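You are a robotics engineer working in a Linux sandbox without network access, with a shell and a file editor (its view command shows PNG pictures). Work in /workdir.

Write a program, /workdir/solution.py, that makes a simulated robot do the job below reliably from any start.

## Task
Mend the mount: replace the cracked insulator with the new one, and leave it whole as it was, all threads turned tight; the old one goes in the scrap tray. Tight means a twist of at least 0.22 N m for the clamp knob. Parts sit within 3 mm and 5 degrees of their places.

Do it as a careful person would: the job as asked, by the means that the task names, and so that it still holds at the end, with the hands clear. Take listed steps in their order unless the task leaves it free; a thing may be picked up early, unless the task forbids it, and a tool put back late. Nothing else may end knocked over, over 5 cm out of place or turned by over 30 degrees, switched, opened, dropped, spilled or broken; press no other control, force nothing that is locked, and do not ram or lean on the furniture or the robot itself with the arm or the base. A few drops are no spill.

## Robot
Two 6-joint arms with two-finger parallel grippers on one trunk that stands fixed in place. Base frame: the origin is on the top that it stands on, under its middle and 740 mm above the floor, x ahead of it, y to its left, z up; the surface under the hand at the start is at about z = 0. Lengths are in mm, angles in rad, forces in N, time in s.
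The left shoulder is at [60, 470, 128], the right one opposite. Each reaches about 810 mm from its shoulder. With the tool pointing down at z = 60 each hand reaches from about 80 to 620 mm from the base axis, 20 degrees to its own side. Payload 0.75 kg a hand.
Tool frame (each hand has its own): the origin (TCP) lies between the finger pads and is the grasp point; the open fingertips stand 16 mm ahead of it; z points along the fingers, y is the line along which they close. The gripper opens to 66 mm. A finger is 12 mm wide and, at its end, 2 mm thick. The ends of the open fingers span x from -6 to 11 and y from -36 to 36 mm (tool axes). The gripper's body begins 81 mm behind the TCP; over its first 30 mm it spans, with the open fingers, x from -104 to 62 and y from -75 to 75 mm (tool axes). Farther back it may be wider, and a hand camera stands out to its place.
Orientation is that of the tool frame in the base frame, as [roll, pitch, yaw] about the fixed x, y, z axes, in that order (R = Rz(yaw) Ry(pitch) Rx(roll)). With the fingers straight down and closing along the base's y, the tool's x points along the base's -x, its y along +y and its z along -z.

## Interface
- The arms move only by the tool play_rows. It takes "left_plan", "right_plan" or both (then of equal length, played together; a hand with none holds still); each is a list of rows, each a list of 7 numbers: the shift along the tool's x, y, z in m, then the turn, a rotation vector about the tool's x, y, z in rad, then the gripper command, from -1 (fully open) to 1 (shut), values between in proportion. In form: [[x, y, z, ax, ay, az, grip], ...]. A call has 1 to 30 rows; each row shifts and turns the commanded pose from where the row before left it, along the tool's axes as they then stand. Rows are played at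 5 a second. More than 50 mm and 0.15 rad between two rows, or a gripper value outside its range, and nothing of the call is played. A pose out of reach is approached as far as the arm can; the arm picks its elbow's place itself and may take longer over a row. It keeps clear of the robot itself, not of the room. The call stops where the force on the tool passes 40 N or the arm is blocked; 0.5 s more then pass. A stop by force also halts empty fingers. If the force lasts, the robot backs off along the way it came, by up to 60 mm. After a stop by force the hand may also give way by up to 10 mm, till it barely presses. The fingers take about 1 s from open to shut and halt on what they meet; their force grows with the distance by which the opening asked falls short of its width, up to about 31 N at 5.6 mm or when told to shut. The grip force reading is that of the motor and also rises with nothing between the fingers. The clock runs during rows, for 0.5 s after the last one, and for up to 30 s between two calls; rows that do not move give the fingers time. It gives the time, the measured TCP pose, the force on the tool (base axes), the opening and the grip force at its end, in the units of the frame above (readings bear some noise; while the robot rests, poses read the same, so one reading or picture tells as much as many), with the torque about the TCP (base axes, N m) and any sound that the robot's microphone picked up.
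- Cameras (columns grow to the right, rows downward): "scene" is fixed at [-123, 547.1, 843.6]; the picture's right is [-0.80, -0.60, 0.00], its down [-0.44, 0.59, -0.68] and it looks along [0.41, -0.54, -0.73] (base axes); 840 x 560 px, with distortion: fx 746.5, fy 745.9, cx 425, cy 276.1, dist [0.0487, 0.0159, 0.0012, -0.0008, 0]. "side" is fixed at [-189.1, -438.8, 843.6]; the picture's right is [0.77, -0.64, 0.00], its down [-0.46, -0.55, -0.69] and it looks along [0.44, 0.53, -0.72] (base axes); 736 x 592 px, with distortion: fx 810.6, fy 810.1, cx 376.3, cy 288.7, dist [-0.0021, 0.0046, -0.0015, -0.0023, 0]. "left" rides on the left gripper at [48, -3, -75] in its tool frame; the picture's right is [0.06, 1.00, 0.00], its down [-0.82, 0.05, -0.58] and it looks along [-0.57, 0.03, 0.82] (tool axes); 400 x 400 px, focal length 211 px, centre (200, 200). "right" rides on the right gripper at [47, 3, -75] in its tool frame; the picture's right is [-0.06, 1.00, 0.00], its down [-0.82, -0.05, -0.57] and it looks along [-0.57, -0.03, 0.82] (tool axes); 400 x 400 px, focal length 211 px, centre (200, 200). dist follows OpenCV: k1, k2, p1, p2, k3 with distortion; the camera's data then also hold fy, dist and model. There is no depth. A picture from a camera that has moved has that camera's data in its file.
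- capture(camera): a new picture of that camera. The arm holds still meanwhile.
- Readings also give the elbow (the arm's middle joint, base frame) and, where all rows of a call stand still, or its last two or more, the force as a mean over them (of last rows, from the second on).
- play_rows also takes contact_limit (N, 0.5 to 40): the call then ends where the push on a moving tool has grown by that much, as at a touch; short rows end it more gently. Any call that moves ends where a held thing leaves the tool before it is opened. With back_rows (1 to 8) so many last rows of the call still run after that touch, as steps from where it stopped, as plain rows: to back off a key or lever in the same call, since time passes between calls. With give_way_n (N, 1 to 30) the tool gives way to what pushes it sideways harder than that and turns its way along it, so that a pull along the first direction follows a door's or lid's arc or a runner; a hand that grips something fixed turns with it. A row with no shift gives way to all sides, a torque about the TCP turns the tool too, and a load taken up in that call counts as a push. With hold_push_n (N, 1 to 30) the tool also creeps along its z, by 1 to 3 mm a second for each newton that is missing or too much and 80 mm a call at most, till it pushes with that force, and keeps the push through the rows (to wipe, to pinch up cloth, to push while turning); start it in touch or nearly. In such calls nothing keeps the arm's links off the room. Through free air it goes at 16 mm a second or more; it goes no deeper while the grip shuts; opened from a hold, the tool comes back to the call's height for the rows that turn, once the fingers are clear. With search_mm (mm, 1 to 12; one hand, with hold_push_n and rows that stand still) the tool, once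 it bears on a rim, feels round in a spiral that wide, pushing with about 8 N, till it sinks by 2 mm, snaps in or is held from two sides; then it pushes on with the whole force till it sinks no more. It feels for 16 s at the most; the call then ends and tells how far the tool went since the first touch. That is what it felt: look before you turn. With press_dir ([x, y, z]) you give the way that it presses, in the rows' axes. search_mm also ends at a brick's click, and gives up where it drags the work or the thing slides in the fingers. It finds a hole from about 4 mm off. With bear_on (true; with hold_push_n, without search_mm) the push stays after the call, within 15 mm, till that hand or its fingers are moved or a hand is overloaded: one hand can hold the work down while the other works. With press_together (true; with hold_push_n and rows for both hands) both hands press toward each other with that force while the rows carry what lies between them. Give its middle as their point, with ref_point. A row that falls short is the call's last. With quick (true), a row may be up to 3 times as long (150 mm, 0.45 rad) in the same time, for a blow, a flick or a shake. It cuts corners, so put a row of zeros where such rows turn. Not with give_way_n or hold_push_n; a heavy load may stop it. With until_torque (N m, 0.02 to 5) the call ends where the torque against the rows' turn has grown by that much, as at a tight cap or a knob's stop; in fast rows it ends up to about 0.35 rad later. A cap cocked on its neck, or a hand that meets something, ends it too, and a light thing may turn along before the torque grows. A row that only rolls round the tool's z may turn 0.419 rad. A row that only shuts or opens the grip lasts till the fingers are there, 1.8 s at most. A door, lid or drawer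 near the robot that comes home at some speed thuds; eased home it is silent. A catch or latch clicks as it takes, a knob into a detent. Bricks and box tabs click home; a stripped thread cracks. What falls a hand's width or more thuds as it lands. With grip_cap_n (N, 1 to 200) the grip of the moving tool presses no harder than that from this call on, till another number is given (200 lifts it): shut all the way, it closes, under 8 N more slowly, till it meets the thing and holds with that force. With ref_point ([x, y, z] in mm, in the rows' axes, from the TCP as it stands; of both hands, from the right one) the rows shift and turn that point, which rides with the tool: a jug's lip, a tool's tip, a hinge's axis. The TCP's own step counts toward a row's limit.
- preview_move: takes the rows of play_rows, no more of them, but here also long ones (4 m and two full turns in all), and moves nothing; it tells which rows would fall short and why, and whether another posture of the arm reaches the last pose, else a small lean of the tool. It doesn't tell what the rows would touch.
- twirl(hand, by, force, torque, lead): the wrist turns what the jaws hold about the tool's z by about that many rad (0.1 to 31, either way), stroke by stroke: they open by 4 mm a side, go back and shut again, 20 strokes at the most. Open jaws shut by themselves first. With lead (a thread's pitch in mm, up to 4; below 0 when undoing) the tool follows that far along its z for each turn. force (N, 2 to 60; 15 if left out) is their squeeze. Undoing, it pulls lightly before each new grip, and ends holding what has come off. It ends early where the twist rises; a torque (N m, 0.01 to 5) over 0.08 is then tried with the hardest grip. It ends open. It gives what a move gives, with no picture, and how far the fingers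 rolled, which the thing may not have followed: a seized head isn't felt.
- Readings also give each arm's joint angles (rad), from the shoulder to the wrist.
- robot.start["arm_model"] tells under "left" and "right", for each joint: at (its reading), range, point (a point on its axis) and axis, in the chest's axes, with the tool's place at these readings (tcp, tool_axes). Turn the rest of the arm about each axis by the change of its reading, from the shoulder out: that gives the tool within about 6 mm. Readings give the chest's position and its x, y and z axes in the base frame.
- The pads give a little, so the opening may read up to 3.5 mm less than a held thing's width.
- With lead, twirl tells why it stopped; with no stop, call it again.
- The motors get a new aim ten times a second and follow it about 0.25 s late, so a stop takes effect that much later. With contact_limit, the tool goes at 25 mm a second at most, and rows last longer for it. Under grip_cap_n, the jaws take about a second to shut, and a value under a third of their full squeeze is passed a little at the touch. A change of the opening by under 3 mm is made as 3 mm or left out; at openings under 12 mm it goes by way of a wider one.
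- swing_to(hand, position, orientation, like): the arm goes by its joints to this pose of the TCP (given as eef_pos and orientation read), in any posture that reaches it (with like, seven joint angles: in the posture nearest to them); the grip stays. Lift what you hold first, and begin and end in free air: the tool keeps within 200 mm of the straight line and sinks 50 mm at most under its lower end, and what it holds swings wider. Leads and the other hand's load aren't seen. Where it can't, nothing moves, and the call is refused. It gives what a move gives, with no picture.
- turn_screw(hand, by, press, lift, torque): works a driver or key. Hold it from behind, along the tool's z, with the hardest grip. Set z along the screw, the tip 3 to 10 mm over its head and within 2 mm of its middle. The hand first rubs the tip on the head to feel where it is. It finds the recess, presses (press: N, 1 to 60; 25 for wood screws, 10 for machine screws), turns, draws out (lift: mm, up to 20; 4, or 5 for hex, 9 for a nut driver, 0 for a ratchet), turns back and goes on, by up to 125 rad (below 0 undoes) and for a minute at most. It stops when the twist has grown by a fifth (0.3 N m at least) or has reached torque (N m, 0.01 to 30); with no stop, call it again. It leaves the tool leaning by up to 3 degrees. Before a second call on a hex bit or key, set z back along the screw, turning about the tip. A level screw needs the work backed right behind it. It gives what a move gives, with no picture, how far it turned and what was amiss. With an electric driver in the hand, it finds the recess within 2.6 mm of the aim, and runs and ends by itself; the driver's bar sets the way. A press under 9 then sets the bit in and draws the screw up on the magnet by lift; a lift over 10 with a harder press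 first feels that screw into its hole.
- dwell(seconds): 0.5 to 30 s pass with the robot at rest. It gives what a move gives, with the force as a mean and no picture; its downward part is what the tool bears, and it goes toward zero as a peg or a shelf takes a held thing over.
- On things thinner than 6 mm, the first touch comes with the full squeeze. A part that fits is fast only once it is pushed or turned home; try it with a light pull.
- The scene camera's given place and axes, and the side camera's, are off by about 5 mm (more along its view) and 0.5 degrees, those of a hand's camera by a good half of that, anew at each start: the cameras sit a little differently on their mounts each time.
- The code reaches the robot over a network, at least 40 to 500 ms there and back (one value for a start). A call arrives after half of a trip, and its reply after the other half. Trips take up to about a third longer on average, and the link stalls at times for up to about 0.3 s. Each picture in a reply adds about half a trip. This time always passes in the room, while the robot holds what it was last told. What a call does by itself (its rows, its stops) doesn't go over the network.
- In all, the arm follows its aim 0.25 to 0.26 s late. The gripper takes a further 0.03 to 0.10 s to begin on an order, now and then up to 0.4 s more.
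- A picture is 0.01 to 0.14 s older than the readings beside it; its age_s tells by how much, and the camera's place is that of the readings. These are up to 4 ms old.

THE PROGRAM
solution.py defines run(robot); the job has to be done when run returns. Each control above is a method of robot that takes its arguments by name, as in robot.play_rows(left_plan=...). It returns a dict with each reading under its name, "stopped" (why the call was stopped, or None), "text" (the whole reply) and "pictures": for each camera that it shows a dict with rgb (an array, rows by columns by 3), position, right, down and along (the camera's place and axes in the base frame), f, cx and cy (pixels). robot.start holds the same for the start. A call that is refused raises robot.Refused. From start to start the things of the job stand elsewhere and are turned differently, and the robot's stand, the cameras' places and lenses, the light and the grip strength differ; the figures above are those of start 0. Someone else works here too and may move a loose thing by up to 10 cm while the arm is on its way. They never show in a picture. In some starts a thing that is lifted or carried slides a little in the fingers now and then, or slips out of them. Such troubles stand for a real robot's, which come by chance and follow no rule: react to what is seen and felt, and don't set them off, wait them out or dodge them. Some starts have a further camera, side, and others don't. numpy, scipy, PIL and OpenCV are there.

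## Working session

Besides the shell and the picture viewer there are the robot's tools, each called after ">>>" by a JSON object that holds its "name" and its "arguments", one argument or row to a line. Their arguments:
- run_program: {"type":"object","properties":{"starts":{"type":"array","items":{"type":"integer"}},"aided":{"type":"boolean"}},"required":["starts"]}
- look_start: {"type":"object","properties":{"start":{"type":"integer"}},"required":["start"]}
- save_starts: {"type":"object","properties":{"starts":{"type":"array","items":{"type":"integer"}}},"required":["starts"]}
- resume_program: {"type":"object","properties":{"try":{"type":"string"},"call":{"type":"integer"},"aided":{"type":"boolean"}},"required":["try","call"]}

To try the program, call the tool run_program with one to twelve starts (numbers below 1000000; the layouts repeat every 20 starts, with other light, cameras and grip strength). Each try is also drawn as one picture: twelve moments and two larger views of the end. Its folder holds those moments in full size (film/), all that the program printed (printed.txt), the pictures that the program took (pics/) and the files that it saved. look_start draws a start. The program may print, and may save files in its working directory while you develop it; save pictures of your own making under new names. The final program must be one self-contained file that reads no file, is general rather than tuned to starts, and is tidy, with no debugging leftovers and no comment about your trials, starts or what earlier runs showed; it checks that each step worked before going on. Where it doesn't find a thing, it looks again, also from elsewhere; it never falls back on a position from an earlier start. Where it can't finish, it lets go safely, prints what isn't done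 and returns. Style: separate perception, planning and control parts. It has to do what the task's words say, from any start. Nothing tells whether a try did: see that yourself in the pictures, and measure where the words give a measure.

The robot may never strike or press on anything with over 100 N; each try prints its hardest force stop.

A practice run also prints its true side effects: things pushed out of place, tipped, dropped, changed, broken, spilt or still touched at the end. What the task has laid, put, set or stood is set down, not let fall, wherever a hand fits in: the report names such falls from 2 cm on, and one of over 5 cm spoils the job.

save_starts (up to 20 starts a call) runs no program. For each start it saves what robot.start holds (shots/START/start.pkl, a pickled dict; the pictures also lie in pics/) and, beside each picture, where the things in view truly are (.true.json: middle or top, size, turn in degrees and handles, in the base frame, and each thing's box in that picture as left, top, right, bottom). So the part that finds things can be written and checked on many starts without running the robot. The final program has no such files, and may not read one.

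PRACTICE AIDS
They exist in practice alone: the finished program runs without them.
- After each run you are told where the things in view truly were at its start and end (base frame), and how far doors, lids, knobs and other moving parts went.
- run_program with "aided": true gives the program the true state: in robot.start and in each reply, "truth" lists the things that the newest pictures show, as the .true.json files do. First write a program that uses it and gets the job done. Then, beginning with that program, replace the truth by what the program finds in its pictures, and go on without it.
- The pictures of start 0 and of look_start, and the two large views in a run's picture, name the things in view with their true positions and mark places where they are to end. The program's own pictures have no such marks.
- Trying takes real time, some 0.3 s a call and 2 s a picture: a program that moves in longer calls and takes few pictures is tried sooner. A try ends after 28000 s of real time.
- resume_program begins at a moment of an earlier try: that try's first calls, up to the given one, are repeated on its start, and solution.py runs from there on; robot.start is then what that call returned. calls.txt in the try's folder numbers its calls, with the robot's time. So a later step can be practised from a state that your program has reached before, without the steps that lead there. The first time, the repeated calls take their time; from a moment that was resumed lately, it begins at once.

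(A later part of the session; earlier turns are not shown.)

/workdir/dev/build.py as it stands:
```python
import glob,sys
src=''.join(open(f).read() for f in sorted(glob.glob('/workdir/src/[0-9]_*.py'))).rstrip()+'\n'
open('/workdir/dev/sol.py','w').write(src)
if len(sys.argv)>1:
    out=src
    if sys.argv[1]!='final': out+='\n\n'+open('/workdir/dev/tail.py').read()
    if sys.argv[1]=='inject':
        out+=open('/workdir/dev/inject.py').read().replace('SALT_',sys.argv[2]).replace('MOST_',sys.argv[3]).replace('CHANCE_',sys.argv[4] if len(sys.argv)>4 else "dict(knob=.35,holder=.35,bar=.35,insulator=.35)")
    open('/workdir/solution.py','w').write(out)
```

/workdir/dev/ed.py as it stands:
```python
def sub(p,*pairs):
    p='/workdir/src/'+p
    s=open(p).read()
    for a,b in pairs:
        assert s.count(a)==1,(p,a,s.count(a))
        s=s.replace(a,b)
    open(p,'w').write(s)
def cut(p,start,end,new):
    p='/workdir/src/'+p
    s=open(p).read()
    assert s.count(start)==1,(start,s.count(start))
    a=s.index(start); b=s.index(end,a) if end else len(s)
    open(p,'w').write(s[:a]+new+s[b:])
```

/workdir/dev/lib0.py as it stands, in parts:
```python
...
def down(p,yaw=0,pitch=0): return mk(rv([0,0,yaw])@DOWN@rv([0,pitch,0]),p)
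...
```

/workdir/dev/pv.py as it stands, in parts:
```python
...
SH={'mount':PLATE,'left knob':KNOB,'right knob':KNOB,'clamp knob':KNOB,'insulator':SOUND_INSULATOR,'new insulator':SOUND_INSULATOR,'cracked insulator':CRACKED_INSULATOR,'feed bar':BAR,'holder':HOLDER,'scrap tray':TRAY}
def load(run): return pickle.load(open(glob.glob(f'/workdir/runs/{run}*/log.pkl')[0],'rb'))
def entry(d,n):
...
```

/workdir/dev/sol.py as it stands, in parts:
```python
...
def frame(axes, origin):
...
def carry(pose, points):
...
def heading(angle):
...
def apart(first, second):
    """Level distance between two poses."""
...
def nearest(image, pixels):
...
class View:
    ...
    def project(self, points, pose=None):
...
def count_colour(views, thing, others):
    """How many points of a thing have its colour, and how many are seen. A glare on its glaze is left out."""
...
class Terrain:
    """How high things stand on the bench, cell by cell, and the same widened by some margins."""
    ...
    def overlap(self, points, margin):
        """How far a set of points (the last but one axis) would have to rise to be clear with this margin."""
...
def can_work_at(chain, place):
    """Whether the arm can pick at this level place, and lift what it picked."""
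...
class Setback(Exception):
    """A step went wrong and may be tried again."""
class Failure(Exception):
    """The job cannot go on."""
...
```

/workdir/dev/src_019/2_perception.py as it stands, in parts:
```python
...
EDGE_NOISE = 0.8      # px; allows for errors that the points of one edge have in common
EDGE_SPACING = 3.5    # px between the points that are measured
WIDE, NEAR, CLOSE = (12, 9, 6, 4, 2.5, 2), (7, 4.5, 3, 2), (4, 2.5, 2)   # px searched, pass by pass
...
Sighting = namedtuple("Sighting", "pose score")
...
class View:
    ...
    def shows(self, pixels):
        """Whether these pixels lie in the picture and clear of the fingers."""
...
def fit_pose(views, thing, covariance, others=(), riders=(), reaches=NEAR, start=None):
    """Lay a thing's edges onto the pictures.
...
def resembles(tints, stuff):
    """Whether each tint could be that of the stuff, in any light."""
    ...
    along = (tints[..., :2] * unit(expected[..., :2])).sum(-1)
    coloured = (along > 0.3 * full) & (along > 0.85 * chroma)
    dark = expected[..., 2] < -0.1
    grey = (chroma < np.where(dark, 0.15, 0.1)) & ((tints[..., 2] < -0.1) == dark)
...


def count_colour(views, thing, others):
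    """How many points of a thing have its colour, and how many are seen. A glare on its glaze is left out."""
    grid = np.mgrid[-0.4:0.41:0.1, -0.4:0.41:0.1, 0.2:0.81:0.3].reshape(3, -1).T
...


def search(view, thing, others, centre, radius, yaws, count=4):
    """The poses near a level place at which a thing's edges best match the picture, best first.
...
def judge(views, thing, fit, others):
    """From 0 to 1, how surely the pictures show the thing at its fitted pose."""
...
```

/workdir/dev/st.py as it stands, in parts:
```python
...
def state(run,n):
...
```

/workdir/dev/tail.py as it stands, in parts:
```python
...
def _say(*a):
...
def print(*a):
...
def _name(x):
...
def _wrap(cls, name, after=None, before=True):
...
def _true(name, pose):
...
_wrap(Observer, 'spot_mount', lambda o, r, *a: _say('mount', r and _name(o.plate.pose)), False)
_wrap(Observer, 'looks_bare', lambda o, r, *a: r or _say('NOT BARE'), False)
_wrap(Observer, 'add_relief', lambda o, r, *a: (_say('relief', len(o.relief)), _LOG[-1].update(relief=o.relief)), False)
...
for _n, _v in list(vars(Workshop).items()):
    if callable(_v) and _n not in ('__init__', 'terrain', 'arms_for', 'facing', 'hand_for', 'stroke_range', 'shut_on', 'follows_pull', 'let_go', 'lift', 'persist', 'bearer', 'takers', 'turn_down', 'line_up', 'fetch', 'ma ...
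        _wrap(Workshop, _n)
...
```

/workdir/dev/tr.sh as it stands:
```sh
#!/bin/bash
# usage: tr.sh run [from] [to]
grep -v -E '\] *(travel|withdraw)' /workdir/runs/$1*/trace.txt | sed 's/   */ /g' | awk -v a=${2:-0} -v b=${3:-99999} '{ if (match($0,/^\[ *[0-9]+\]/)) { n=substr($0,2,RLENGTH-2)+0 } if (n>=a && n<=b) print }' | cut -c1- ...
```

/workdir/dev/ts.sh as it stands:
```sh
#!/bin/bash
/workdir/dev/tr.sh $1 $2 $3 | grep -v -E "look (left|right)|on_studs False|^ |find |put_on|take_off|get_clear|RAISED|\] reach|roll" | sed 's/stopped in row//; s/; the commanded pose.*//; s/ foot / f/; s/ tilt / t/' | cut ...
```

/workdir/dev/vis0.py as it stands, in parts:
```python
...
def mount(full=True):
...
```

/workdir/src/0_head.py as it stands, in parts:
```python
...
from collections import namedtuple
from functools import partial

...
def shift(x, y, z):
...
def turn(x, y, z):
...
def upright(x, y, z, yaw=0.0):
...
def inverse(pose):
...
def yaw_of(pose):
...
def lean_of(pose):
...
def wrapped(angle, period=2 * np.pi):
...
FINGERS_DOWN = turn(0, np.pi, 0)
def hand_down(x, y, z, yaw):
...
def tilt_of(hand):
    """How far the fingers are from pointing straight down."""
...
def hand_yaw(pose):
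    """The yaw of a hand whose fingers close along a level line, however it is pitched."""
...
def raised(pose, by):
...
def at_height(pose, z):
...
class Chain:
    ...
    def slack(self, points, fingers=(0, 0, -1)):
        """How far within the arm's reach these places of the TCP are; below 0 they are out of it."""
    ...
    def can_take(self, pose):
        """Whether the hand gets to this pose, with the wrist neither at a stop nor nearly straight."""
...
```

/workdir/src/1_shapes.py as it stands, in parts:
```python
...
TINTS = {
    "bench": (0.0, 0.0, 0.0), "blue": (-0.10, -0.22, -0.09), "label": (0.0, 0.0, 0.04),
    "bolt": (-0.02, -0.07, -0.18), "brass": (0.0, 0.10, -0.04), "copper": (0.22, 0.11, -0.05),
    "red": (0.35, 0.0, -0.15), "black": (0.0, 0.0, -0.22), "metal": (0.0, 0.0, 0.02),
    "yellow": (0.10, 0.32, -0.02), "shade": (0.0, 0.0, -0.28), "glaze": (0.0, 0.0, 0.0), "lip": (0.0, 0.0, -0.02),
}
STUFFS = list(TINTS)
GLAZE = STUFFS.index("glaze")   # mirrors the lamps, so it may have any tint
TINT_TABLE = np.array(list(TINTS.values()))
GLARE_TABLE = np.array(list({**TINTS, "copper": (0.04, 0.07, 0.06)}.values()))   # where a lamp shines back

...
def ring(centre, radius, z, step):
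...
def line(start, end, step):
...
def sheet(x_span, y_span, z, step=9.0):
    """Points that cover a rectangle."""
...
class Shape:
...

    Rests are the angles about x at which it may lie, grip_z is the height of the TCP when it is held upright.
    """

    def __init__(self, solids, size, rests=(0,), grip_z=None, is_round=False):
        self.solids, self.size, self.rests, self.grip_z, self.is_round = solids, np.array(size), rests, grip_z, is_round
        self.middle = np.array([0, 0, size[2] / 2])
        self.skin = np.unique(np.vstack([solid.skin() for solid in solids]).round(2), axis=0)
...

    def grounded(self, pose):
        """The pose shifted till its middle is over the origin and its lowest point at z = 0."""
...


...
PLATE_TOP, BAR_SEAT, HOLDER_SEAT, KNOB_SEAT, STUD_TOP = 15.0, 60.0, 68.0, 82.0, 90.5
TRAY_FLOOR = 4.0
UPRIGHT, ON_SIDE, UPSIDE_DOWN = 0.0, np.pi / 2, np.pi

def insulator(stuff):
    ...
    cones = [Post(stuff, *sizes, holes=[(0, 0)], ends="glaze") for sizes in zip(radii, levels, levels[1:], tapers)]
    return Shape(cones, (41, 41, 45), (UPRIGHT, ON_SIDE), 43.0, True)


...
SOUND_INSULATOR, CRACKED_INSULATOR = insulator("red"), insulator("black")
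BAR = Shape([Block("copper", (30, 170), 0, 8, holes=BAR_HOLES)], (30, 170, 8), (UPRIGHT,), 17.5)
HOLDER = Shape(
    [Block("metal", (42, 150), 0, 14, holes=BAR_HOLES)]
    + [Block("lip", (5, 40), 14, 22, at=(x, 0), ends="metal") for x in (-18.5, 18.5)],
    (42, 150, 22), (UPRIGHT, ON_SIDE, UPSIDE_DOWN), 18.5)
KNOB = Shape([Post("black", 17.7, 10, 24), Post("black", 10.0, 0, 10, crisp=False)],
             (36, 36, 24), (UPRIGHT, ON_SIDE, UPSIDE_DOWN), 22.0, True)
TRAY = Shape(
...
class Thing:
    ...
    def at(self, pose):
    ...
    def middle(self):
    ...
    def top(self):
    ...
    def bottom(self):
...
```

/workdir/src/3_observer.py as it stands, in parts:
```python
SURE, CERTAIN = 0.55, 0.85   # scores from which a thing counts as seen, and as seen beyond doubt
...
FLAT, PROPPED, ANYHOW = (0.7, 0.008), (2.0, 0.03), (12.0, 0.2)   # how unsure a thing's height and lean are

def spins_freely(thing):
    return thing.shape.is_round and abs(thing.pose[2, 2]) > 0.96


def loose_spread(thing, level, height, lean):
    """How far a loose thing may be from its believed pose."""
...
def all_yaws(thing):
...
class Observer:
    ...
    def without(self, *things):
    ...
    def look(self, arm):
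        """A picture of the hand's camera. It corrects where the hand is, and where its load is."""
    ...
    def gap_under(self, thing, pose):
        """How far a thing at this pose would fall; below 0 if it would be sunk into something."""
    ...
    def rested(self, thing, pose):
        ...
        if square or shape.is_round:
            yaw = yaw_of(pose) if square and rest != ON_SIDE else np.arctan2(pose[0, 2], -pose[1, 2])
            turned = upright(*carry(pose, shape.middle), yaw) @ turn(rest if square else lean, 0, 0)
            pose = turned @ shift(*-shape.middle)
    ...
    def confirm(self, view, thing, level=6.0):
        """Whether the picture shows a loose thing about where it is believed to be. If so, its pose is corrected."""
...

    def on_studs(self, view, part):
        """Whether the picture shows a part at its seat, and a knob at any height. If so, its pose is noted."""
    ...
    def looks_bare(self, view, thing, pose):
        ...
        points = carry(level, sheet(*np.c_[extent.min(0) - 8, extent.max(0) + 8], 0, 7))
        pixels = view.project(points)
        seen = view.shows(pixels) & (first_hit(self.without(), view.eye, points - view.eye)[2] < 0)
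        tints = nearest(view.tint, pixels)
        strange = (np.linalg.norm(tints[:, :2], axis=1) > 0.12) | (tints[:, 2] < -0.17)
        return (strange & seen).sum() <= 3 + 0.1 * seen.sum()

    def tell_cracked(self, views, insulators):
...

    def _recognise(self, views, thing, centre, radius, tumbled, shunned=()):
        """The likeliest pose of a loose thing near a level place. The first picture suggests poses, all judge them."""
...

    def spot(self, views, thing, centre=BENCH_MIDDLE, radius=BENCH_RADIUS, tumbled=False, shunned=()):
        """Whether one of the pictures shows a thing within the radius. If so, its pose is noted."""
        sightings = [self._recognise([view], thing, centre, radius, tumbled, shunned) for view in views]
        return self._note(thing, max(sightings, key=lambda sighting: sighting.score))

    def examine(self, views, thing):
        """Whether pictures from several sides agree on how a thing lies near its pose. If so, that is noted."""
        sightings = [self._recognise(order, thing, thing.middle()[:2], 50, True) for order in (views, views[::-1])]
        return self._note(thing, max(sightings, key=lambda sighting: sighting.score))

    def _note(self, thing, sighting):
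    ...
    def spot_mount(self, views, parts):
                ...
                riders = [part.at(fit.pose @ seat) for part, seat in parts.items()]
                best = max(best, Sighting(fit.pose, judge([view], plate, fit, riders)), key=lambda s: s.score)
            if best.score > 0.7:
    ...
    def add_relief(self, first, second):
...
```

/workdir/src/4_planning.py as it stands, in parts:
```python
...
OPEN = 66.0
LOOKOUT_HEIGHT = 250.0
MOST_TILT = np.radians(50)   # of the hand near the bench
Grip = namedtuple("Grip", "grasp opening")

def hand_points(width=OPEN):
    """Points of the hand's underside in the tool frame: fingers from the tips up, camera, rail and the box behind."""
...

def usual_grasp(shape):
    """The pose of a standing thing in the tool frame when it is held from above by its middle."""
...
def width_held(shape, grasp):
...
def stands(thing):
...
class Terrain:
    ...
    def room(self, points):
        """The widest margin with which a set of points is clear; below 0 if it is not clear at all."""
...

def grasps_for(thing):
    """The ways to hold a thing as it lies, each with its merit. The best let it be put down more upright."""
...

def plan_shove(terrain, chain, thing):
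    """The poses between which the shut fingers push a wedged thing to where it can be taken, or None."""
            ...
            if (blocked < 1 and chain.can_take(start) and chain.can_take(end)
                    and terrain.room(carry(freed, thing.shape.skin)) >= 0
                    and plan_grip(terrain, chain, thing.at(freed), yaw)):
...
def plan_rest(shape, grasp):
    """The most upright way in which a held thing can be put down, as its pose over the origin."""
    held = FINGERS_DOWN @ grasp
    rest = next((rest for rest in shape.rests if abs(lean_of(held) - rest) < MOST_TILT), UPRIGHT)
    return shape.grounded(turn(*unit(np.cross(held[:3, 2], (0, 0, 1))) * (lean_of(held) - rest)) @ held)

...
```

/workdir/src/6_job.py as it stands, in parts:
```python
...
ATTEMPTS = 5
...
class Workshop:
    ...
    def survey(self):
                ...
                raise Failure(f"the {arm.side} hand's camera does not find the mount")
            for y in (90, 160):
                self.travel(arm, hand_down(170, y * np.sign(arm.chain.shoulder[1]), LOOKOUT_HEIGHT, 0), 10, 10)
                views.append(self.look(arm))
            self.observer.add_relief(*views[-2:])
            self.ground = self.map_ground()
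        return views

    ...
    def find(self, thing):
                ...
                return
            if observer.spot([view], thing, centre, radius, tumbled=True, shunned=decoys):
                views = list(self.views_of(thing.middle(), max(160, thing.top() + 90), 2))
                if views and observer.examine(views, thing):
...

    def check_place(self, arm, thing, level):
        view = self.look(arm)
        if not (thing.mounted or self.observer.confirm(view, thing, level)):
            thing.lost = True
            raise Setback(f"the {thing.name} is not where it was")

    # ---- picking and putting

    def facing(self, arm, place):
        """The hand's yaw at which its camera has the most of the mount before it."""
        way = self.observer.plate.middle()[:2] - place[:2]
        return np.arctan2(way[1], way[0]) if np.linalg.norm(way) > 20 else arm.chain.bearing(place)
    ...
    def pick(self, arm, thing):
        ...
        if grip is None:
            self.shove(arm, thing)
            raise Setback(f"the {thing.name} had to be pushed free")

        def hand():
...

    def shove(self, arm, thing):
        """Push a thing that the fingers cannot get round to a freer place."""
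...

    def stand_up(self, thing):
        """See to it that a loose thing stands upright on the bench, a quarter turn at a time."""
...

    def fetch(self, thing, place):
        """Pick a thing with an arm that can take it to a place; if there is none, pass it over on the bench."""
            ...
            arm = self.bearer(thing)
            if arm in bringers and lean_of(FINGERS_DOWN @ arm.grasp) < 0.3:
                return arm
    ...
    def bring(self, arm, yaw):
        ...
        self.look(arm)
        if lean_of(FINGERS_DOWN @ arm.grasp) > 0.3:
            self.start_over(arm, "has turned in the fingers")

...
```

```bash
cd /workdir && dev/ts.sh 021_start1 405 510 200; cd dev && python pv.py z=1.05 021_start1 429 432 437 442 445 450
```

```text
[406] confirm True bar 1.00/233 d -0.2 0.2 -0.4 | -0.3 0.1 -0.0 (398.5 337.6 -0.4 yaw 21 lean 0.3) TRUE 397.0 336.1 f0.0 t0 yaw -69.0
[414] PRINT feed bar 68 lean 3.9 3.9 False
[414] park left
[417] set_down left (350.0 352.0 0.0 yaw 60 lean 0.0)
[420] press (288.9 387.3 17.8 yaw -30 lean 176.1) e -0.3 -0.5 1.1 | 0.1 0.1 -0.3 F 0 -1 5 w 29.6
[424] confirm False bar 0.94/185 d 0.3 1.2 -0.0 | -0.5 0.0 0.1 (349.4 351.0 -1.8 yaw 60 lean 0.2) TRUE 347.1 350.4 f0.0 t0 yaw -30.0
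[424] PRINT Setback: the feed bar does not rest as it was put.
[429] spot feed bar False (349.4 351.0 -1.8 yaw 60 lean 0.2) TRUE 347.1 350.4 f0.0 t0 yaw -30.0
[431] spot feed bar True (347.7 350.7 0.0 yaw 60 lean 0.0) TRUE 347.1 350.4 f0.0 t0 yaw -30.0
[435] EXAMINE feed bar True (348.0 351.3 0.0 yaw 60 lean 0.0) middle [348.0 351.3 4.0] TRUE 347.1 350.4 f0.0 t0 yaw -30.0
[435] GRIP None
[435] pick left feed bar
[437] confirm False bar 0.84/160 d 0.4 -0.7 -0.3 | -0.6 0.0 0.1 (348.0 351.3 0.0 yaw 60 lean 0.0) TRUE 347.1 350.4 f0.0 t0 yaw -30.0
[437] PRINT Setback: the feed bar is not where it was.
[442] spot feed bar False (348.0 351.3 0.0 yaw 60 lean 0.0) TRUE 347.1 350.4 f0.0 t0 yaw -30.0
[444] spot feed bar True (347.8 351.1 0.0 yaw 60 lean 0.0) TRUE 347.1 350.4 f0.0 t0 yaw -30.0
[448] EXAMINE feed bar True (347.8 351.1 0.0 yaw 60 lean 0.0) middle [347.8 351.1 4.0] TRUE 347.1 350.4 f0.0 t0 yaw -30.0
[448] GRIP None
[448] pick left feed bar
[450] confirm False bar 0.83/159 d 0.7 -1.2 -0.4 | -0.6 0.0 -0.0 (347.8 351.1 0.0 yaw 60 lean 0.0) TRUE 347.1 350.4 f0.0 t0 yaw -30.0
[450] PRINT Setback: the feed bar is not where it was.
[455] spot feed bar False (347.8 351.1 0.0 yaw 60 lean 0.0) TRUE 347.1 350.4 f0.0 t0 yaw -30.0
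[457] spot feed bar True (347.8 351.0 0.0 yaw 60 lean 0.0) TRUE 347.1 350.4 f0.0 t0 yaw -30.0
[461] EXAMINE feed bar True (348.0 351.4 1.0 yaw 60 lean 2.6) middle [347.9 351.2 5.0] TRUE 347.1 350.4 f0.0 t0 yaw -30.0
[461] GRIP None
[461] pick left feed bar
[463] confirm True bar 0.99/191 d 0.6 -0.1 -0.7 | -0.0 2.6 -0.1 (348.4 351.9 0.3 yaw 60 lean 0.3) TRUE 347.1 350.4 f0.0 t0 yaw -30.0
[466] confirm True bar 0.93/224 d 0.3 -0.1 0.3 | -0.5 -0.0 0.1 (348.6 352.0 0.3 yaw 60 lean 0.5) TRUE 347.1 350.4 f0.0 t0 yaw -30.0
[472] park left
[474] set_down left (350.0 352.0 0.0 yaw 60 lean 0.0)
[476] press (350.6 351.7 14.8 yaw -30 lean 179.6) e -0.2 0.5 3.1 | -0.0 -0.1 -0.0 F -2 -1 17 w 29.6
[480] confirm True bar 0.91/172 d 0.4 -0.5 -0.0 | -0.3 -0.0 -0.1 (350.5 352.6 -0.0 yaw 60 lean 0.3) TRUE 349.1 351.3 f0.0 t0 yaw -30.0
[480] GRIP None
[480] pick left feed bar
[482] confirm False bar 0.92/175 d -0.0 -0.7 -0.3 | -0.6 0.0 -0.1 (350.5 352.6 -0.0 yaw 60 lean 0.3) TRUE 349.1 351.3 f0.0 t0 yaw -30.0
[482] PRINT Setback: the feed bar is not where it was.
[487] spot feed bar False (350.5 352.6 -0.0 yaw 60 lean 0.3) TRUE 349.1 351.3 f0.0 t0 yaw -30.0
[489] spot feed bar True (349.2 351.5 0.0 yaw 60 lean 0.0) TRUE 349.1 351.3 f0.0 t0 yaw -30.0
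[493] EXAMINE feed bar True (350.0 352.3 0.0 yaw 60 lean 0.0) middle [350.0 352.3 4.0] TRUE 349.1 351.3 f0.0 t0 yaw -30.0
[493] GRIP None
[493] pick left feed bar
[495] confirm False bar 0.91/177 d 0.5 -1.2 -0.2 | -0.5 0.1 -0.0 (350.0 352.3 0.0 yaw 60 lean 0.0) TRUE 349.1 351.3 f0.0 t0 yaw -30.0
[495] PRINT Setback: the feed bar is not where it was.
[500] spot feed bar False (350.0 352.3 0.0 yaw 60 lean 0.0) TRUE 349.1 351.3 f0.0 t0 yaw -30.0
[502] spot feed bar True (349.3 351.7 0.0 yaw 60 lean 0.0) TRUE 349.1 351.3 f0.0 t0 yaw -30.0
[506] EXAMINE feed bar True (349.9 352.2 0.0 yaw 60 lean 0.0) middle [349.9 352.2 4.0] TRUE 349.1 351.3 f0.0 t0 yaw -30.0
[506] GRIP None
[506] pick left feed bar
[509] confirm False bar 0.78/152 d 0.7 -0.9 0.4 | -0.4 0.0 -0.2 (349.9 352.2 0.0 yaw 60 lean 0.0) TRUE 349.1 351.3 f0.0 t0 yaw -30.0
[509] PRINT Setback: the feed bar is not where it was.Traceback (most recent call last):
  File "/workdir/dev/pv.py", line 18, in <module>
    e,v,T=entry(d,int(a)); ims.append(overlay(v,[] if raw else T,z))
          ~~~~~^^^^^^^^^^
  File "/workdir/dev/pv.py", line 8, in entry
    v=View(list(e['r']['pictures'].values())[0])
           ~~~~~~~~~~~~~~~~~~~~~~~~~~~~~~~~~^^^
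IndexError: list index out of range
```

```bash
cd /workdir/dev && python pv.py z=1.05 021_start1 raw 424 429 437 444 450 463 && python - <<'E'
from pv import *
d=load('021_start1')
for n in (424,429,437,444,450,463):
    e,v,T=entry(d,n); t=[t for t in T if t.name=='feed bar'][0]; o=[x for x in T if x is not t]
    p=carry(t.pose,[(0,y,8) for y in (-75,-30,0,30,75)]); print(n,count_colour([v],t,o),nearest(v.tint,v.project(p)).round(2).tolist())
E
```

```text
424 [ 50. 240.] [[0.03999999910593033, 0.05999999865889549, 0.019999999552965164], [0.029999999329447746, 0.05000000074505806, 0.029999999329447746], [0.019999999552965164, 0.019999999552965164, 0.03999999910593033], [0.019999999552965164, 0.019999999552965164, 0.03999999910593033], [0.1899999976158142, 0.10999999940395355, -0.05000000074505806]]
429 [ 43. 239.] [[0.029999999329447746, 0.05000000074505806, 0.029999999329447746], [0.029999999329447746, 0.03999999910593033, 0.029999999329447746], [0.029999999329447746, 0.05000000074505806, 0.029999999329447746], [0.029999999329447746, 0.07000000029802322, 0.029999999329447746], [0.10000000149011612, 0.09000000357627869, -0.0]]
437 [ 40. 240.] [[0.029999999329447746, 0.05000000074505806, 0.019999999552965164], [0.019999999552965164, 0.019999999552965164, 0.019999999552965164], [0.029999999329447746, 0.0, 0.029999999329447746], [0.019999999552965164, 0.009999999776482582, 0.029999999329447746], [0.20000000298023224, 0.10000000149011612, -0.07999999821186066]]
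444 [230. 238.] [[0.20000000298023224, 0.10000000149011612, -0.10000000149011612], [0.1899999976158142, 0.10000000149011612, -0.07999999821186066], [0.18000000715255737, 0.10000000149011612, -0.05999999865889549], [0.17000000178813934, 0.09000000357627869, -0.029999999329447746], [0.15000000596046448, 0.09000000357627869, -0.019999999552965164]]
450 [ 41. 240.] [[0.029999999329447746, 0.05000000074505806, 0.019999999552965164], [0.019999999552965164, 0.019999999552965164, 0.019999999552965164], [0.019999999552965164, 0.0, 0.029999999329447746], [0.019999999552965164, 0.019999999552965164, 0.029999999329447746], [0.20000000298023224, 0.10000000149011612, -0.07999999821186066]]
463 [137. 206.] [[0.019999999552965164, 0.029999999329447746, 0.03999999910593033], [0.03999999910593033, 0.07000000029802322, 0.029999999329447746], [0.20000000298023224, 0.10999999940395355, -0.07000000029802322], [0.20000000298023224, 0.10000000149011612, -0.09000000357627869], [0.18000000715255737, 0.10000000149011612, -0.07999999821186066]]
```

View /workdir/v/m.png

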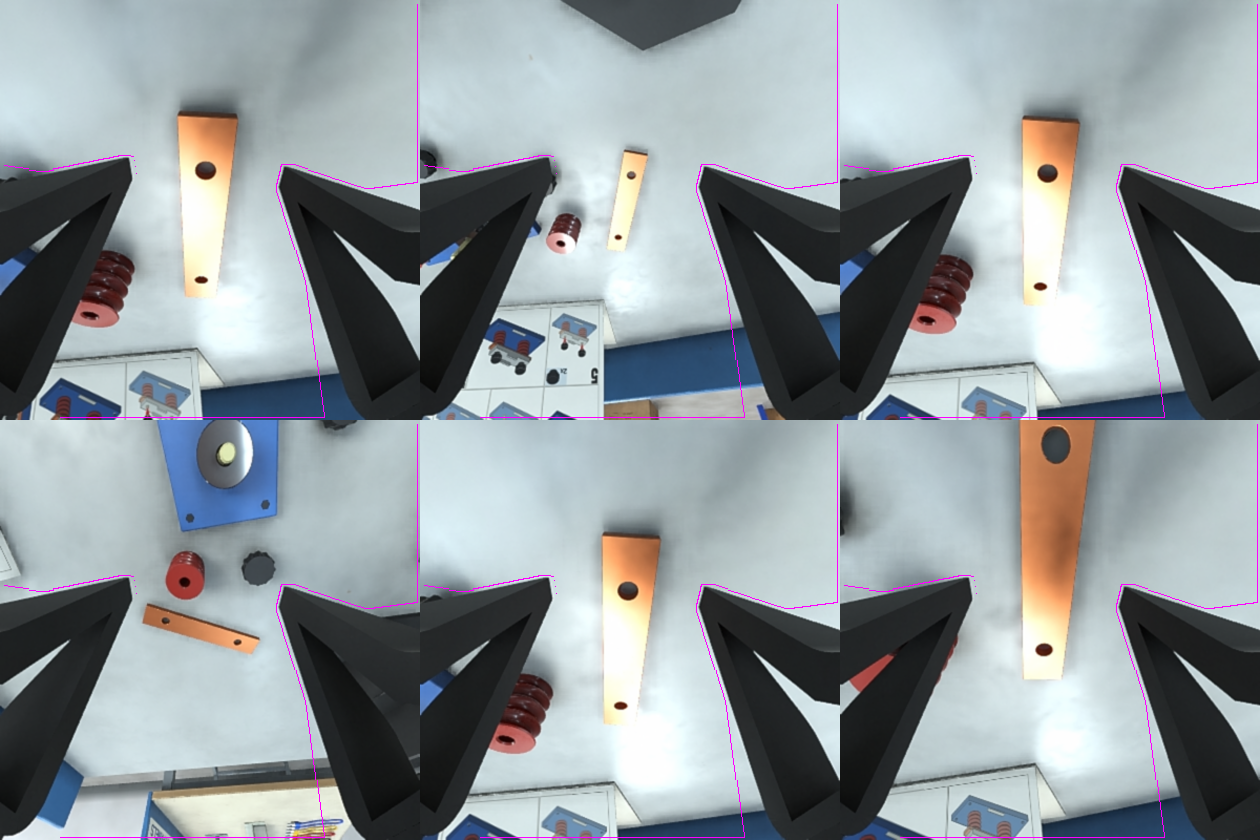

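```bash
cd /workdir/dev && rm -rf src_020 && cp -r ../src src_020 && python - <<'E'
from ed import *
sub('0_head.py',('from functools import partial','from functools import lru_cache, partial'))
sub('1_shapes.py',
('''    Rests are the angles about x at which it may lie, grip_z is the height of the TCP when it is held upright.
    """

    def __init__(self, solids, size, rests=(0,), grip_z=None, is_round=False):
        self.solids, self.size, self.rests, self.grip_z, self.is_round = solids, np.array(size), rests, grip_z, is_round
''','''    Rests are the angles about x at which it may lie. Grip_z is the height of the TCP when it is held upright,
    and holds are the places along it at which it hangs in the fingers without turning.
    """

    def __init__(self, solids, size, rests=(0,), grip_z=None, holds=(0,), is_round=False):
        self.solids, self.size, self.rests, self.is_round = solids, np.array(size), rests, is_round
        self.grip_z, self.holds = grip_z, holds
'''),
('UPRIGHT, ON_SIDE, UPSIDE_DOWN = 0.0, np.pi / 2, np.pi','UPRIGHT, ON_HUB, ON_SIDE, UPSIDE_DOWN = 0.0, 0.91, np.pi / 2, np.pi'),
('(UPRIGHT, ON_SIDE), 43.0, True)','(UPRIGHT, ON_SIDE), 43.0, is_round=True)'),
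('(30, 170, 8), (UPRIGHT,), 17.5)','(30, 170, 8), (UPRIGHT,), 17.5, (0, -15, 15, -30, 30))'),
('(UPRIGHT, ON_SIDE, UPSIDE_DOWN), 18.5)','(UPRIGHT, ON_SIDE, UPSIDE_DOWN), 18.5, (0, -30, 30, -45, 45, -60, 60))'),
('(UPRIGHT, ON_SIDE, UPSIDE_DOWN), 22.0, True)','(UPRIGHT, ON_HUB, ON_SIDE, UPSIDE_DOWN), 22.0, is_round=True)'),
)
sub('2_perception.py',
('''EDGE_SPACING = 3.5 ''','''GLARE = 0.012         # the brightness, in the terms of TINTS, from which a colour is washed out
EDGE_SPACING = 3.5 '''),
('''    coloured = (along > 0.3 * full) & (along > 0.85 * chroma)
''','''    coloured = ((along > 0.3 * full) & (along > 0.85 * chroma)) | ((along > 0.035) & (tints[..., 2] > GLARE))
'''),
('''A glare on its glaze is left out."""''','''Those that glare are left out."""'''),
('''        pixels = view.project(points)
        alike = resembles(nearest(view.tint, pixels), np.where(stuff == GLAZE, thing.shape.solids[0].stuff, stuff))
        seen = (owner == 0) & (alike | (stuff != GLAZE)) & view.shows(pixels)
''','''        pixels = view.project(points)
        tints = nearest(view.tint, pixels)
        alike = resembles(tints, np.where(stuff == GLAZE, thing.shape.solids[0].stuff, stuff))
        glaring = (stuff == GLAZE) | ((stuff == COPPER) & (tints[:, 2] > GLARE))
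        seen = (owner == 0) & (alike | ~glaring) & view.shows(pixels)
'''),
('((along > 0.035) & (tints[..., 2] > GLARE))','((stuff == COPPER) & washed_out)'),
('''    coloured = ((along''','''    washed_out = (along > 0.035) & (tints[..., 2] > GLARE)
    coloured = ((along'''),
)
sub('1_shapes.py',('''GLAZE = STUFFS.index("glaze")   # mirrors the lamps, so it may have any tint
''','''GLAZE = STUFFS.index("glaze")     # mirrors the lamps, so it may have any tint
COPPER = STUFFS.index("copper")   # turns nearly white where a lamp shines back
'''),('''.values()))   # where a lamp shines back''','''.values()))'''))
sub('3_observer.py',
('''            yaw = yaw_of(pose) if square and rest != ON_SIDE else np.arctan2(pose[0, 2], -pose[1, 2])
''','''            level = square and rest in (UPRIGHT, UPSIDE_DOWN)
            yaw = yaw_of(pose) if level else np.arctan2(pose[0, 2], -pose[1, 2])
'''),
('''    def on_studs(self, view, part):''','''    def turns_out_overturned(self, view, holder):
        """Whether a close picture shows the holder's lips on its other face. If so, its pose is corrected."""
        poses = holder.pose, holder.pose @ shift(0, 0, KNOB_SEAT - HOLDER_SEAT) @ turn(np.pi, 0, 0)
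        trials = [holder.at(pose) for pose in poses]
        same, other = (fit_pose([view], trial, loose_spread(trial, 6.0, 6.0, 0.05), self.without(holder), reaches=WIDE)
                       for trial in trials)
        if self.gap_under(holder, other.pose) < -4 or other.count * other.support < 1.15 * same.count * same.support:
            return False
        holder.pose = other.pose
        return True

    def on_studs(self, view, part):'''),
)
cut('3_observer.py','    def _recognise(','    def spot(self,','''    def _suggestions(self, view, thing, centre, radius, tumbled):
        """Poses near a level place that the picture hints at: on the bench, then at each level of the mount."""
        shape, others, places = thing.shape, self.without(thing), [(0, centre, radius)]
        if tumbled and np.linalg.norm(self.plate.middle()[:2] - centre) < radius + 120:
            near = (centre, radius) if radius < 120 else (self.plate.middle()[:2], 120)
            places += [(level, *near) for level in (PLATE_TOP, 40, HOLDER_SEAT, STUD_TOP)]
        # A long thing does not land on its end; it stands so only if it was put so.
        rests = [rest for rest in (shape.rests if tumbled else [UPRIGHT])
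                 if shape.is_round or rest != ON_SIDE or abs(lean_of(thing.pose) - rest) < 0.3]
        for level, centre, radius in places:
            trials = [thing.at(raised(shape.grounded(turn(rest, 0, 0)), level)) for rest in rests]
            yield [thing.at(pose) for trial in trials
                   for pose in search(view, trial, others, centre, radius, all_yaws(trial))]

    def _sighting(self, views, thing, trial, unsureness):
        """A suggested pose, fitted to the pictures. It scores less if it floats, and nothing if it is sunk."""
        others, leeway = self.without(thing), loose_spread(trial, 6.0, *unsureness)
        fit = fit_pose(views[:1], trial, leeway, others, reaches=WIDE if unsureness is ANYHOW else NEAR)
        if len(views) > 1:
            fit = fit_pose(views, trial, leeway, others, reaches=WIDE, start=fit.pose)
        gap = self.gap_under(thing, fit.pose)
        doubt = np.clip(0.03 * (abs(gap) - 3), 0, 0.3) + 0.05 * (unsureness is ANYHOW)
        return Sighting(fit.pose, (gap > -12) * (judge(views, thing, fit, others) - doubt))

    def _recognise(self, views, thing, centre, radius, tumbled, shunned=()):
        """The likeliest pose of a loose thing near a level place. The first picture suggests poses, all judge them."""
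        sightings = [Sighting(None, 0.0)]
        for trials in self._suggestions(views[0], thing, centre, radius, tumbled):
            sightings += [self._sighting(views, thing, trial, unsureness)
                          for trial in trials for unsureness in ([FLAT, ANYHOW] if tumbled else [FLAT])
                          if all(np.linalg.norm(trial.middle()[:2] - place) > 30 for place in shunned)]
            if likeliest(sightings).score > CERTAIN:
                break
        return likeliest(sightings)

''')
sub('3_observer.py',
('''        sightings = [self._recognise([view], thing, centre, radius, tumbled, shunned) for view in views]
        return self._note(thing, max(sightings, key=lambda sighting: sighting.score))''',
'''        return self._note(thing, likeliest(self._recognise([view], thing, centre, radius, tumbled, shunned)
                                           for view in views))'''),
('''        sightings = [self._recognise(order, thing, thing.middle()[:2], 50, True) for order in (views, views[::-1])]
        return self._note(thing, max(sightings, key=lambda sighting: sighting.score))''',
'''        return self._note(thing, likeliest(self._recognise(order, thing, thing.middle()[:2], 50, True)
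                                           for order in (views, views[::-1])))'''),
('best = max(best, Sighting(fit.pose, judge([view], plate, fit, riders)), key=lambda s: s.score)','best = likeliest([best, Sighting(fit.pose, judge([view], plate, fit, riders))])'),
('''def spins_freely(thing):''','''def likeliest(sightings):
    return max(sightings, key=lambda sighting: sighting.score)


def spins_freely(thing):'''),
)
cut('4_planning.py','def hand_points(','def usual_grasp','''@lru_cache
def hand_points(width=OPEN):
    """Points of the hand in the tool frame: fingers from the tips up, camera, rail, the box behind it and the wrist."""
    half = width / 2
    finger = np.vstack([sheet((-6, 11), (half, half + 3), 16), sheet((-8, 12), (half, half + 6), 8),
                        sheet((-10, 13), (half, half + 10), 0), sheet((-14, 15), (half, half + 17), -16),
                        sheet((-24, 24), (half, half + 30), -44)])
    return np.vstack([finger, finger * (1, -1, 1), sheet((30, 66), (-15, 15), -62, 15),
                      sheet((-36, 36), (-75, 75), -68, 18), sheet((-106, -40), (-28, 28), -92, 18),
                      *(line((-108, -34, z), (-108, 34, z), 13)[0] for z in (-106, -120, -135)),
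                      *(ring((0, 0), 45, z, 28)[0] for z in (-150, -200))])


''')
cut('4_planning.py','def grasps_for(','def plan_shove(','''def rest_for(shape, grasp):
    """The most upright rest at which a held thing can be put down."""
    return next((rest for rest in shape.rests if abs(lean_of(FINGERS_DOWN @ grasp) - rest) < MOST_TILT), UPRIGHT)


def is_usual(shape, grasp):
    """Whether a thing is held from above by its middle."""
    return lean_of(FINGERS_DOWN @ grasp) < 0.3 and abs(carry(grasp, shape.middle)[0]) < 12


def rights(thing, grasp):
    return rest_for(thing.shape, grasp) < lean_of(thing.pose) - 0.5


def grasps_for(thing):
    """The ways to hold a thing as it lies, each with its merit. The best let it be put down more upright."""
    shape = thing.shape
    holds = [(turn(0, 0, angle) @ shift(0, along, 0), -30 * (along != 0) - abs(along) / 3)
             for angle in same_looking_turns(shape) for along in ([0] if thing.mounted else shape.holds)]
    if stands(thing):
        return [(shift(0, 0, 8) @ turn(0, pitch, 0) @ shift(0, 0, -8) @ usual_grasp(shape) @ hold, merit - 120 * abs(pitch))
                for pitch in ([0] if thing.mounted else [0, 0.5, -0.5]) for hold, merit in holds]
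    back = max(4.0, (21 - shape.middle[2]) * np.sqrt(2))
    approaches = [(slant, side) for slant in np.radians(np.arange(15, 181, 15)) for side in (np.pi / 2, -np.pi / 2)]
    approaches += [(ON_SIDE, 0), (ON_SIDE, np.pi)] * shape.is_round
    grasps = []
    for slant, side in approaches:
        for hold, merit in holds:
            grasp = inverse(hold @ shift(*shape.middle) @ turn(slant, 0, 0) @ hand_down(0, 0, back, side))
            hand = thing.pose @ inverse(grasp)
            camera_above, canted = hand[2, 0] > -0.3, abs(hand[2, 1])
            if camera_above and canted < 0.55 and tilt_of(hand) < MOST_TILT:
                tilts = tilt_of(hand), abs(lean_of(FINGERS_DOWN @ grasp) - rest_for(shape, grasp))
                grasps.append((grasp, merit + 200 * rights(thing, grasp) - 30 * max(tilts) - 60 * canted))
    return grasps


def plan_grip(terrain, chain, thing, facing, righting_only=False):
    """How to take a thing so that the fingers have the most room, or None if they have none.

    Among equals, the hand keeps the side by which it held the thing before, and then has its yaw nearest to facing.
    """
    options = []
    for grasp, merit in grasps_for(thing):
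        hand, width = thing.pose @ inverse(grasp), width_held(thing.shape, grasp)
        if chain.slack(hand[:3, 3], hand[:3, 2]) < 0 or (righting_only and not rights(thing, grasp)):
            continue
        merit += 7 * (thing.last_grasp is not None and grasp[:3, 0] @ thing.last_grasp[:3, 0] > 0)
        merit -= 2 * abs(wrapped(hand_yaw(hand) - facing))
        rooms = {opening: min(terrain.room(carry(hand, hand_points(opening))), (opening - width) / 2 - 1)
                 for opening in (OPEN, width + 14, width + 6)}
        opening = max(rooms, key=rooms.get)
        if rooms[opening] >= 0:
            options.append((merit + 3 * min(rooms[opening], 6) + rooms[opening], hand, Grip(grasp, opening)))
    for _, hand, grip in sorted(options, key=lambda option: -option[0]):
        if chain.can_take(hand) and chain.can_take(at_height(hand, thing.top() + 45)):
            return grip
    return None


''')
sub('4_planning.py',
('terrain.room(carry(freed, thing.shape.skin)) >= 0','terrain.room(carry(freed, thing.shape.skin)) >= 4'),
('''    held = FINGERS_DOWN @ grasp
    rest = next((rest for rest in shape.rests if abs(lean_of(held) - rest) < MOST_TILT), UPRIGHT)
''','''    held, rest = FINGERS_DOWN @ grasp, rest_for(shape, grasp)
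'''))
sub('6_job.py',
('''            for y in (90, 160):
                self.travel(arm, hand_down(170, y * np.sign(arm.chain.shoulder[1]), LOOKOUT_HEIGHT, 0), 10, 10)
                views.append(self.look(arm))
            self.observer.add_relief(*views[-2:])
            self.ground = self.map_ground()
''','''            for number, y in enumerate((90, 160, 230, 300)):
                self.travel(arm, hand_down(170, y * np.sign(arm.chain.shoulder[1]), LOOKOUT_HEIGHT, 0), 10, 10)
                views.append(self.look(arm))
                if number:
                    self.observer.add_relief(*views[-2:])
                    self.ground = self.map_ground()
'''),
('''            if observer.spot([view], thing, centre, radius, tumbled=True, shunned=decoys):
''','''            for _ in range(2):
                if not observer.spot([view], thing, centre, radius, tumbled=True, shunned=decoys):
                    break
'''),
('''            raise Setback(f"the {thing.name} is not where it was")
''','''            raise Setback(f"the {thing.name} is not where it was")
        if thing.shape is HOLDER and thing.fell and self.observer.turns_out_overturned(view, thing):
            raise Setback(f"the {thing.name} lies the other way up")
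'''),
('''            self.shove(arm, thing)
            raise Setback(f"the {thing.name} had to be pushed free")
''','''            self.make_room(arm, thing)
            raise Setback(f"the {thing.name} had to be got free")
'''),
('''    def shove(self, arm, thing):''','''    def make_room(self, arm, thing):
        """Put a loose part elsewhere that is in the fingers' way to a thing, or else push the thing free."""
        for other in self.observer.without(thing):
            if other.shape.grip_z and not other.mounted and plan_grip(self.terrain(thing, other), arm.chain, thing, 0):
                taker = self.takers(other)[0]
                if plan_grip(self.terrain(other), taker.chain, other, 0):
                    self.pick(taker, other)
                    return self.park(taker)
        self.shove(arm, thing)

    def shove(self, arm, thing):'''),
('if arm in bringers and lean_of(FINGERS_DOWN @ arm.grasp) < 0.3:','if arm in bringers and is_usual(thing.shape, arm.grasp):'),
('''        if lean_of(FINGERS_DOWN @ arm.grasp) > 0.3:
            self.start_over(arm, "has turned in the fingers")''','''        if lean_of(FINGERS_DOWN @ arm.grasp) > 0.3:
            self.start_over(arm, "has turned in the fingers")'''),
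)
E
grep -n "lost" ../src/*.py
```

```text
../src/1_shapes.py:202:        self.lost = False        # it is no longer at its pose
../src/3_observer.py:34:        return [thing for thing in self.things if thing not in things and not thing.lost]
../src/3_observer.py:148:        part.mounted, part.lost = True, False
../src/3_observer.py:221:        thing.pose, thing.lost, thing.mounted = pose, False, False
../src/5_control.py:195:            thing.lost = True
../src/6_job.py:156:        """Pictures that may show a lost thing, each with where to search: round its last place, then everywhere."""
../src/6_job.py:181:                thing.lost = True
../src/6_job.py:187:            thing.lost = True
../src/6_job.py:205:            thing.lost = True
../src/6_job.py:257:        thing.pose, thing.lost = shift(*(arm.pose - start)[:3, 3]) @ thing.pose, True
../src/6_job.py:285:            thing.lost = True
../src/6_job.py:373:        if thing.lost:
../src/6_job.py:396:            thing.lost = True
../src/6_job.py:402:            part.lost = True
../src/6_job.py:481:        if knob.lost:
../src/6_job.py:507:        if thing.lost:
../src/6_job.py:518:            if sought.lost:
../src/6_job.py:559:        self.cracked.lost = not any(self.shop.observer.confirm(view, self.cracked) for view in views)
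```

```bash
cd /workdir/dev && python - <<'E'
from ed import *
sub('3_observer.py',
('''        if self.gap_under(holder, other.pose) < -4 or other.count * other.support < 1.15 * same.count * same.support:
            return False
''','''        clearly = other.support > 0.7 and other.count * other.support > 1.15 * same.count * same.support
        if not clearly or self.gap_under(holder, other.pose) < -4:
            return False
'''))
cut('6_job.py','    def check_place(','    # ---- picking and putting','''    def check_place(self, arm, thing, level):
        view = self.look(arm)
        if thing.mounted:
            return
        if thing.shape is HOLDER and self.observer.turns_out_overturned(view, thing):
            raise Setback(f"the {thing.name} lies the other way up")
        if not self.observer.confirm(view, thing, level):
            thing.lost = True
            raise Setback(f"the {thing.name} is not where it was")

''')
E
python build.py && cat > mc.py <<'E'
# Monte Carlo: share of fallen poses for which there is a plan
from st import *
import time,sys
from multiprocessing import Pool
STATES=[('021_start2',140),('021_start4',120),('020_start0',100),('020_start3',150),('020_start6',60),('020_start19',120),('020_start10',150),('020_start14',120)]
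def settle(ter,shape,pose):
    mid=carry(pose,shape.middle); best=None; a=np.zeros(2)
    def f(a):
        p=shift(*mid[:2],0)@turn(a[0],a[1],0)@frame(pose[:3,:3],(0,0,0))@shift(*-shape.middle)
        p=raised(p,ter.overlap(carry(p,shape.skin),0)); return carry(p,shape.middle)[2],p
    h,p=f(a)
    for step in (0.1,0.05,0.02,0.01):
        for _ in range(10):
            c=[(f(a+step*heading(t)[:2]),a+step*heading(t)[:2]) for t in np.arange(16)*np.pi/8]
            (h2,p2),a2=min(c,key=lambda x:x[0][0])
            if h2>h-0.02: break
            h,p,a=h2,p2,a2
    return p
def one(k):
    run,n=STATES[k]; d,ch,rel,g,T,L=state(run,n); rng=np.random.default_rng(k); out=[]
    for o in L: o.mounted=apart(o.pose,T['mount'].pose)<60 and o.pose[2,3]>10
    for name in ('feed bar','holder','new insulator','left knob'):
        t=T[name]; others=[o for o in L if o is not t]; ter=Terrain(g,others); sh=t.shape; cnt=0
        while cnt<int(sys.argv[1]):
            c=T['mount'].middle()[:2]+rng.normal(0,(130 if sh.is_round else 100,170 if sh.is_round else 130))
            rest=rng.choice([r for r in sh.rests if sh.is_round or r!=ON_SIDE])
            p=upright(*c,0,rng.uniform(-3.14,3.14))@sh.grounded(turn(rest,0,0))
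            if not any(can_work_at(x,c) for x in ch.values()): continue
            up=ter.overlap(carry(p,sh.skin),0)
            if up>0.5:
                if sh.is_round:
                    p=raised(p,up)
                    if abs(up-15)>1 or abs(carry(inverse(T['mount'].pose),np.r_[c,0])[:2]/(45,105)).max()>1: continue
                else:
                    p=settle(ter,sh,p)
                    if min(lean_of(p),np.pi-lean_of(p))>0.35 or carry(p,sh.skin)[:,2].min()>16: continue
            cnt+=1; th=t.at(p); t0=time.process_time()
            arms=sorted(ch.values(),key=lambda x:np.linalg.norm(x.shoulder[:2]-c))
            res='none'
            gs=[x for x in (plan_grip(ter,a,th,0) for a in arms) if x]
            if gs: res='grip' if stands(th) or rights(th,gs[0].grasp) else 'grip-'
            elif any(o.shape.grip_z and not o.mounted and apart(o.pose,p)<130 and plan_grip(Terrain(g,[x for x in others if x is not o]),arms[0],th,0) and plan_grip(Terrain(g,[x for x in others if x is not o]+[th]),arms[0],o,0) for o in others): res='other'
            elif plan_shove(ter,arms[0],th): res='shove'
            out.append((name,res,k,p,time.process_time()-t0))
    return out
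if __name__=='__main__':
    R=sum(Pool(8).map(one,range(len(STATES))),[])
    pickle.dump(R,open('/tmp/mc.pkl','wb'))
    from collections import Counter
    for name in ('feed bar','holder','new insulator','left knob'):
        print(name,dict(Counter(r[1] for r in R if r[0]==name)),'t',np.mean([r[4] for r in R if r[0]==name]).round(2),max(r[4] for r in R if r[0]==name))
    for r in R:
        if r[1]=='none': print(r[0],r[2],carry(r[3],SH[r[0]].middle).round(),'yaw',round(np.degrees(yaw_of(r[3]))),'lean',round(np.degrees(lean_of(r[3]))))
E
nproc; time OMP_NUM_THREADS=1 python mc.py 25
```

```text
2
feed bar {'grip': 195, 'none': 5} t 0.02 0.110169352
holder {'grip': 164, 'grip-': 35, 'none': 1} t 0.06 0.12304538899999962
new insulator {'grip': 132, 'grip-': 66, 'none': 1, 'other': 1} t 0.06 0.24102467499999936
left knob {'grip': 188, 'grip-': 10, 'none': 2} t 0.09 0.17626190099999928
feed bar 1 [266. 259.  19.] yaw -128 lean 0
feed bar 1 [298.  85.  33.] yaw -15 lean 16
feed bar 4 [254. 119.  10.] yaw 93 lean 5
feed bar 5 [-70.  82.   4.] yaw 108 lean 0
feed bar 5 [194.  31.  15.] yaw -162 lean 15
new insulator 5 [32. 77. 20.] yaw 44 lean 90
left knob 5 [211.  96.  15.] yaw -47 lean 52
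holder 7 [301. 146.  30.] yaw -9 lean 7
left knob 7 [311.  26.  15.] yaw -145 lean 52
real	0m31.369s
user	1m0.205s
sys	0m0.900s
```

```bash
cd /workdir/dev && python - <<'E'
from ed import *
cut('6_job.py','    def stand_up(self','    def fetch(','''    def righter(self, thing):
        """The arm that is to stand a thing up. An insulator is alike at both ends, so either may count as its top."""
        terrain, poses = self.terrain(thing), [thing.pose]
        if thing.shape in (SOUND_INSULATOR, CRACKED_INSULATOR) and not stands(thing):
            poses.append(thing.pose @ shift(0, 0, thing.shape.size[2]) @ turn(np.pi, 0, 0))
        for arm in self.nearest_arms(thing.middle()):
            for pose in poses:
                if plan_grip(terrain, arm.chain, thing.at(pose), 0, righting_only=True):
                    thing.pose = pose
                    return arm
        return self.takers(thing)[0]

    def stand_up(self, thing):
        """See to it that a loose thing stands upright on the bench, a quarter turn at a time."""
        for _ in range(ATTEMPTS):
            if lean_of(thing.pose) < 0.045 and thing.bottom() < 3:
                return
            arm = self.righter(thing)
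            self.pick(arm, thing)
            self.park(arm)
        raise Failure(f"the {thing.name} does not come upright")

''')
s=open('tail.py').read()
s=s.replace("'grip_knob', 'stand_up')","'grip_knob', 'stand_up', 'righter')")
s=s.replace("_wrap(Observer, 'looks_bare'","_wrap(Observer, 'turns_out_overturned', lambda o, r, v, t: r and _say('OVERTURNED', _name(t.pose), _true(t.name, t.pose)), False)\n_wrap(Observer, 'looks_bare'")
open('tail.py','w').write(s)
E
cd /workdir && python dev/build.py inject 21 3 && python -c "import solution" && rm -f trace.txt
```

```text
(no output)
```

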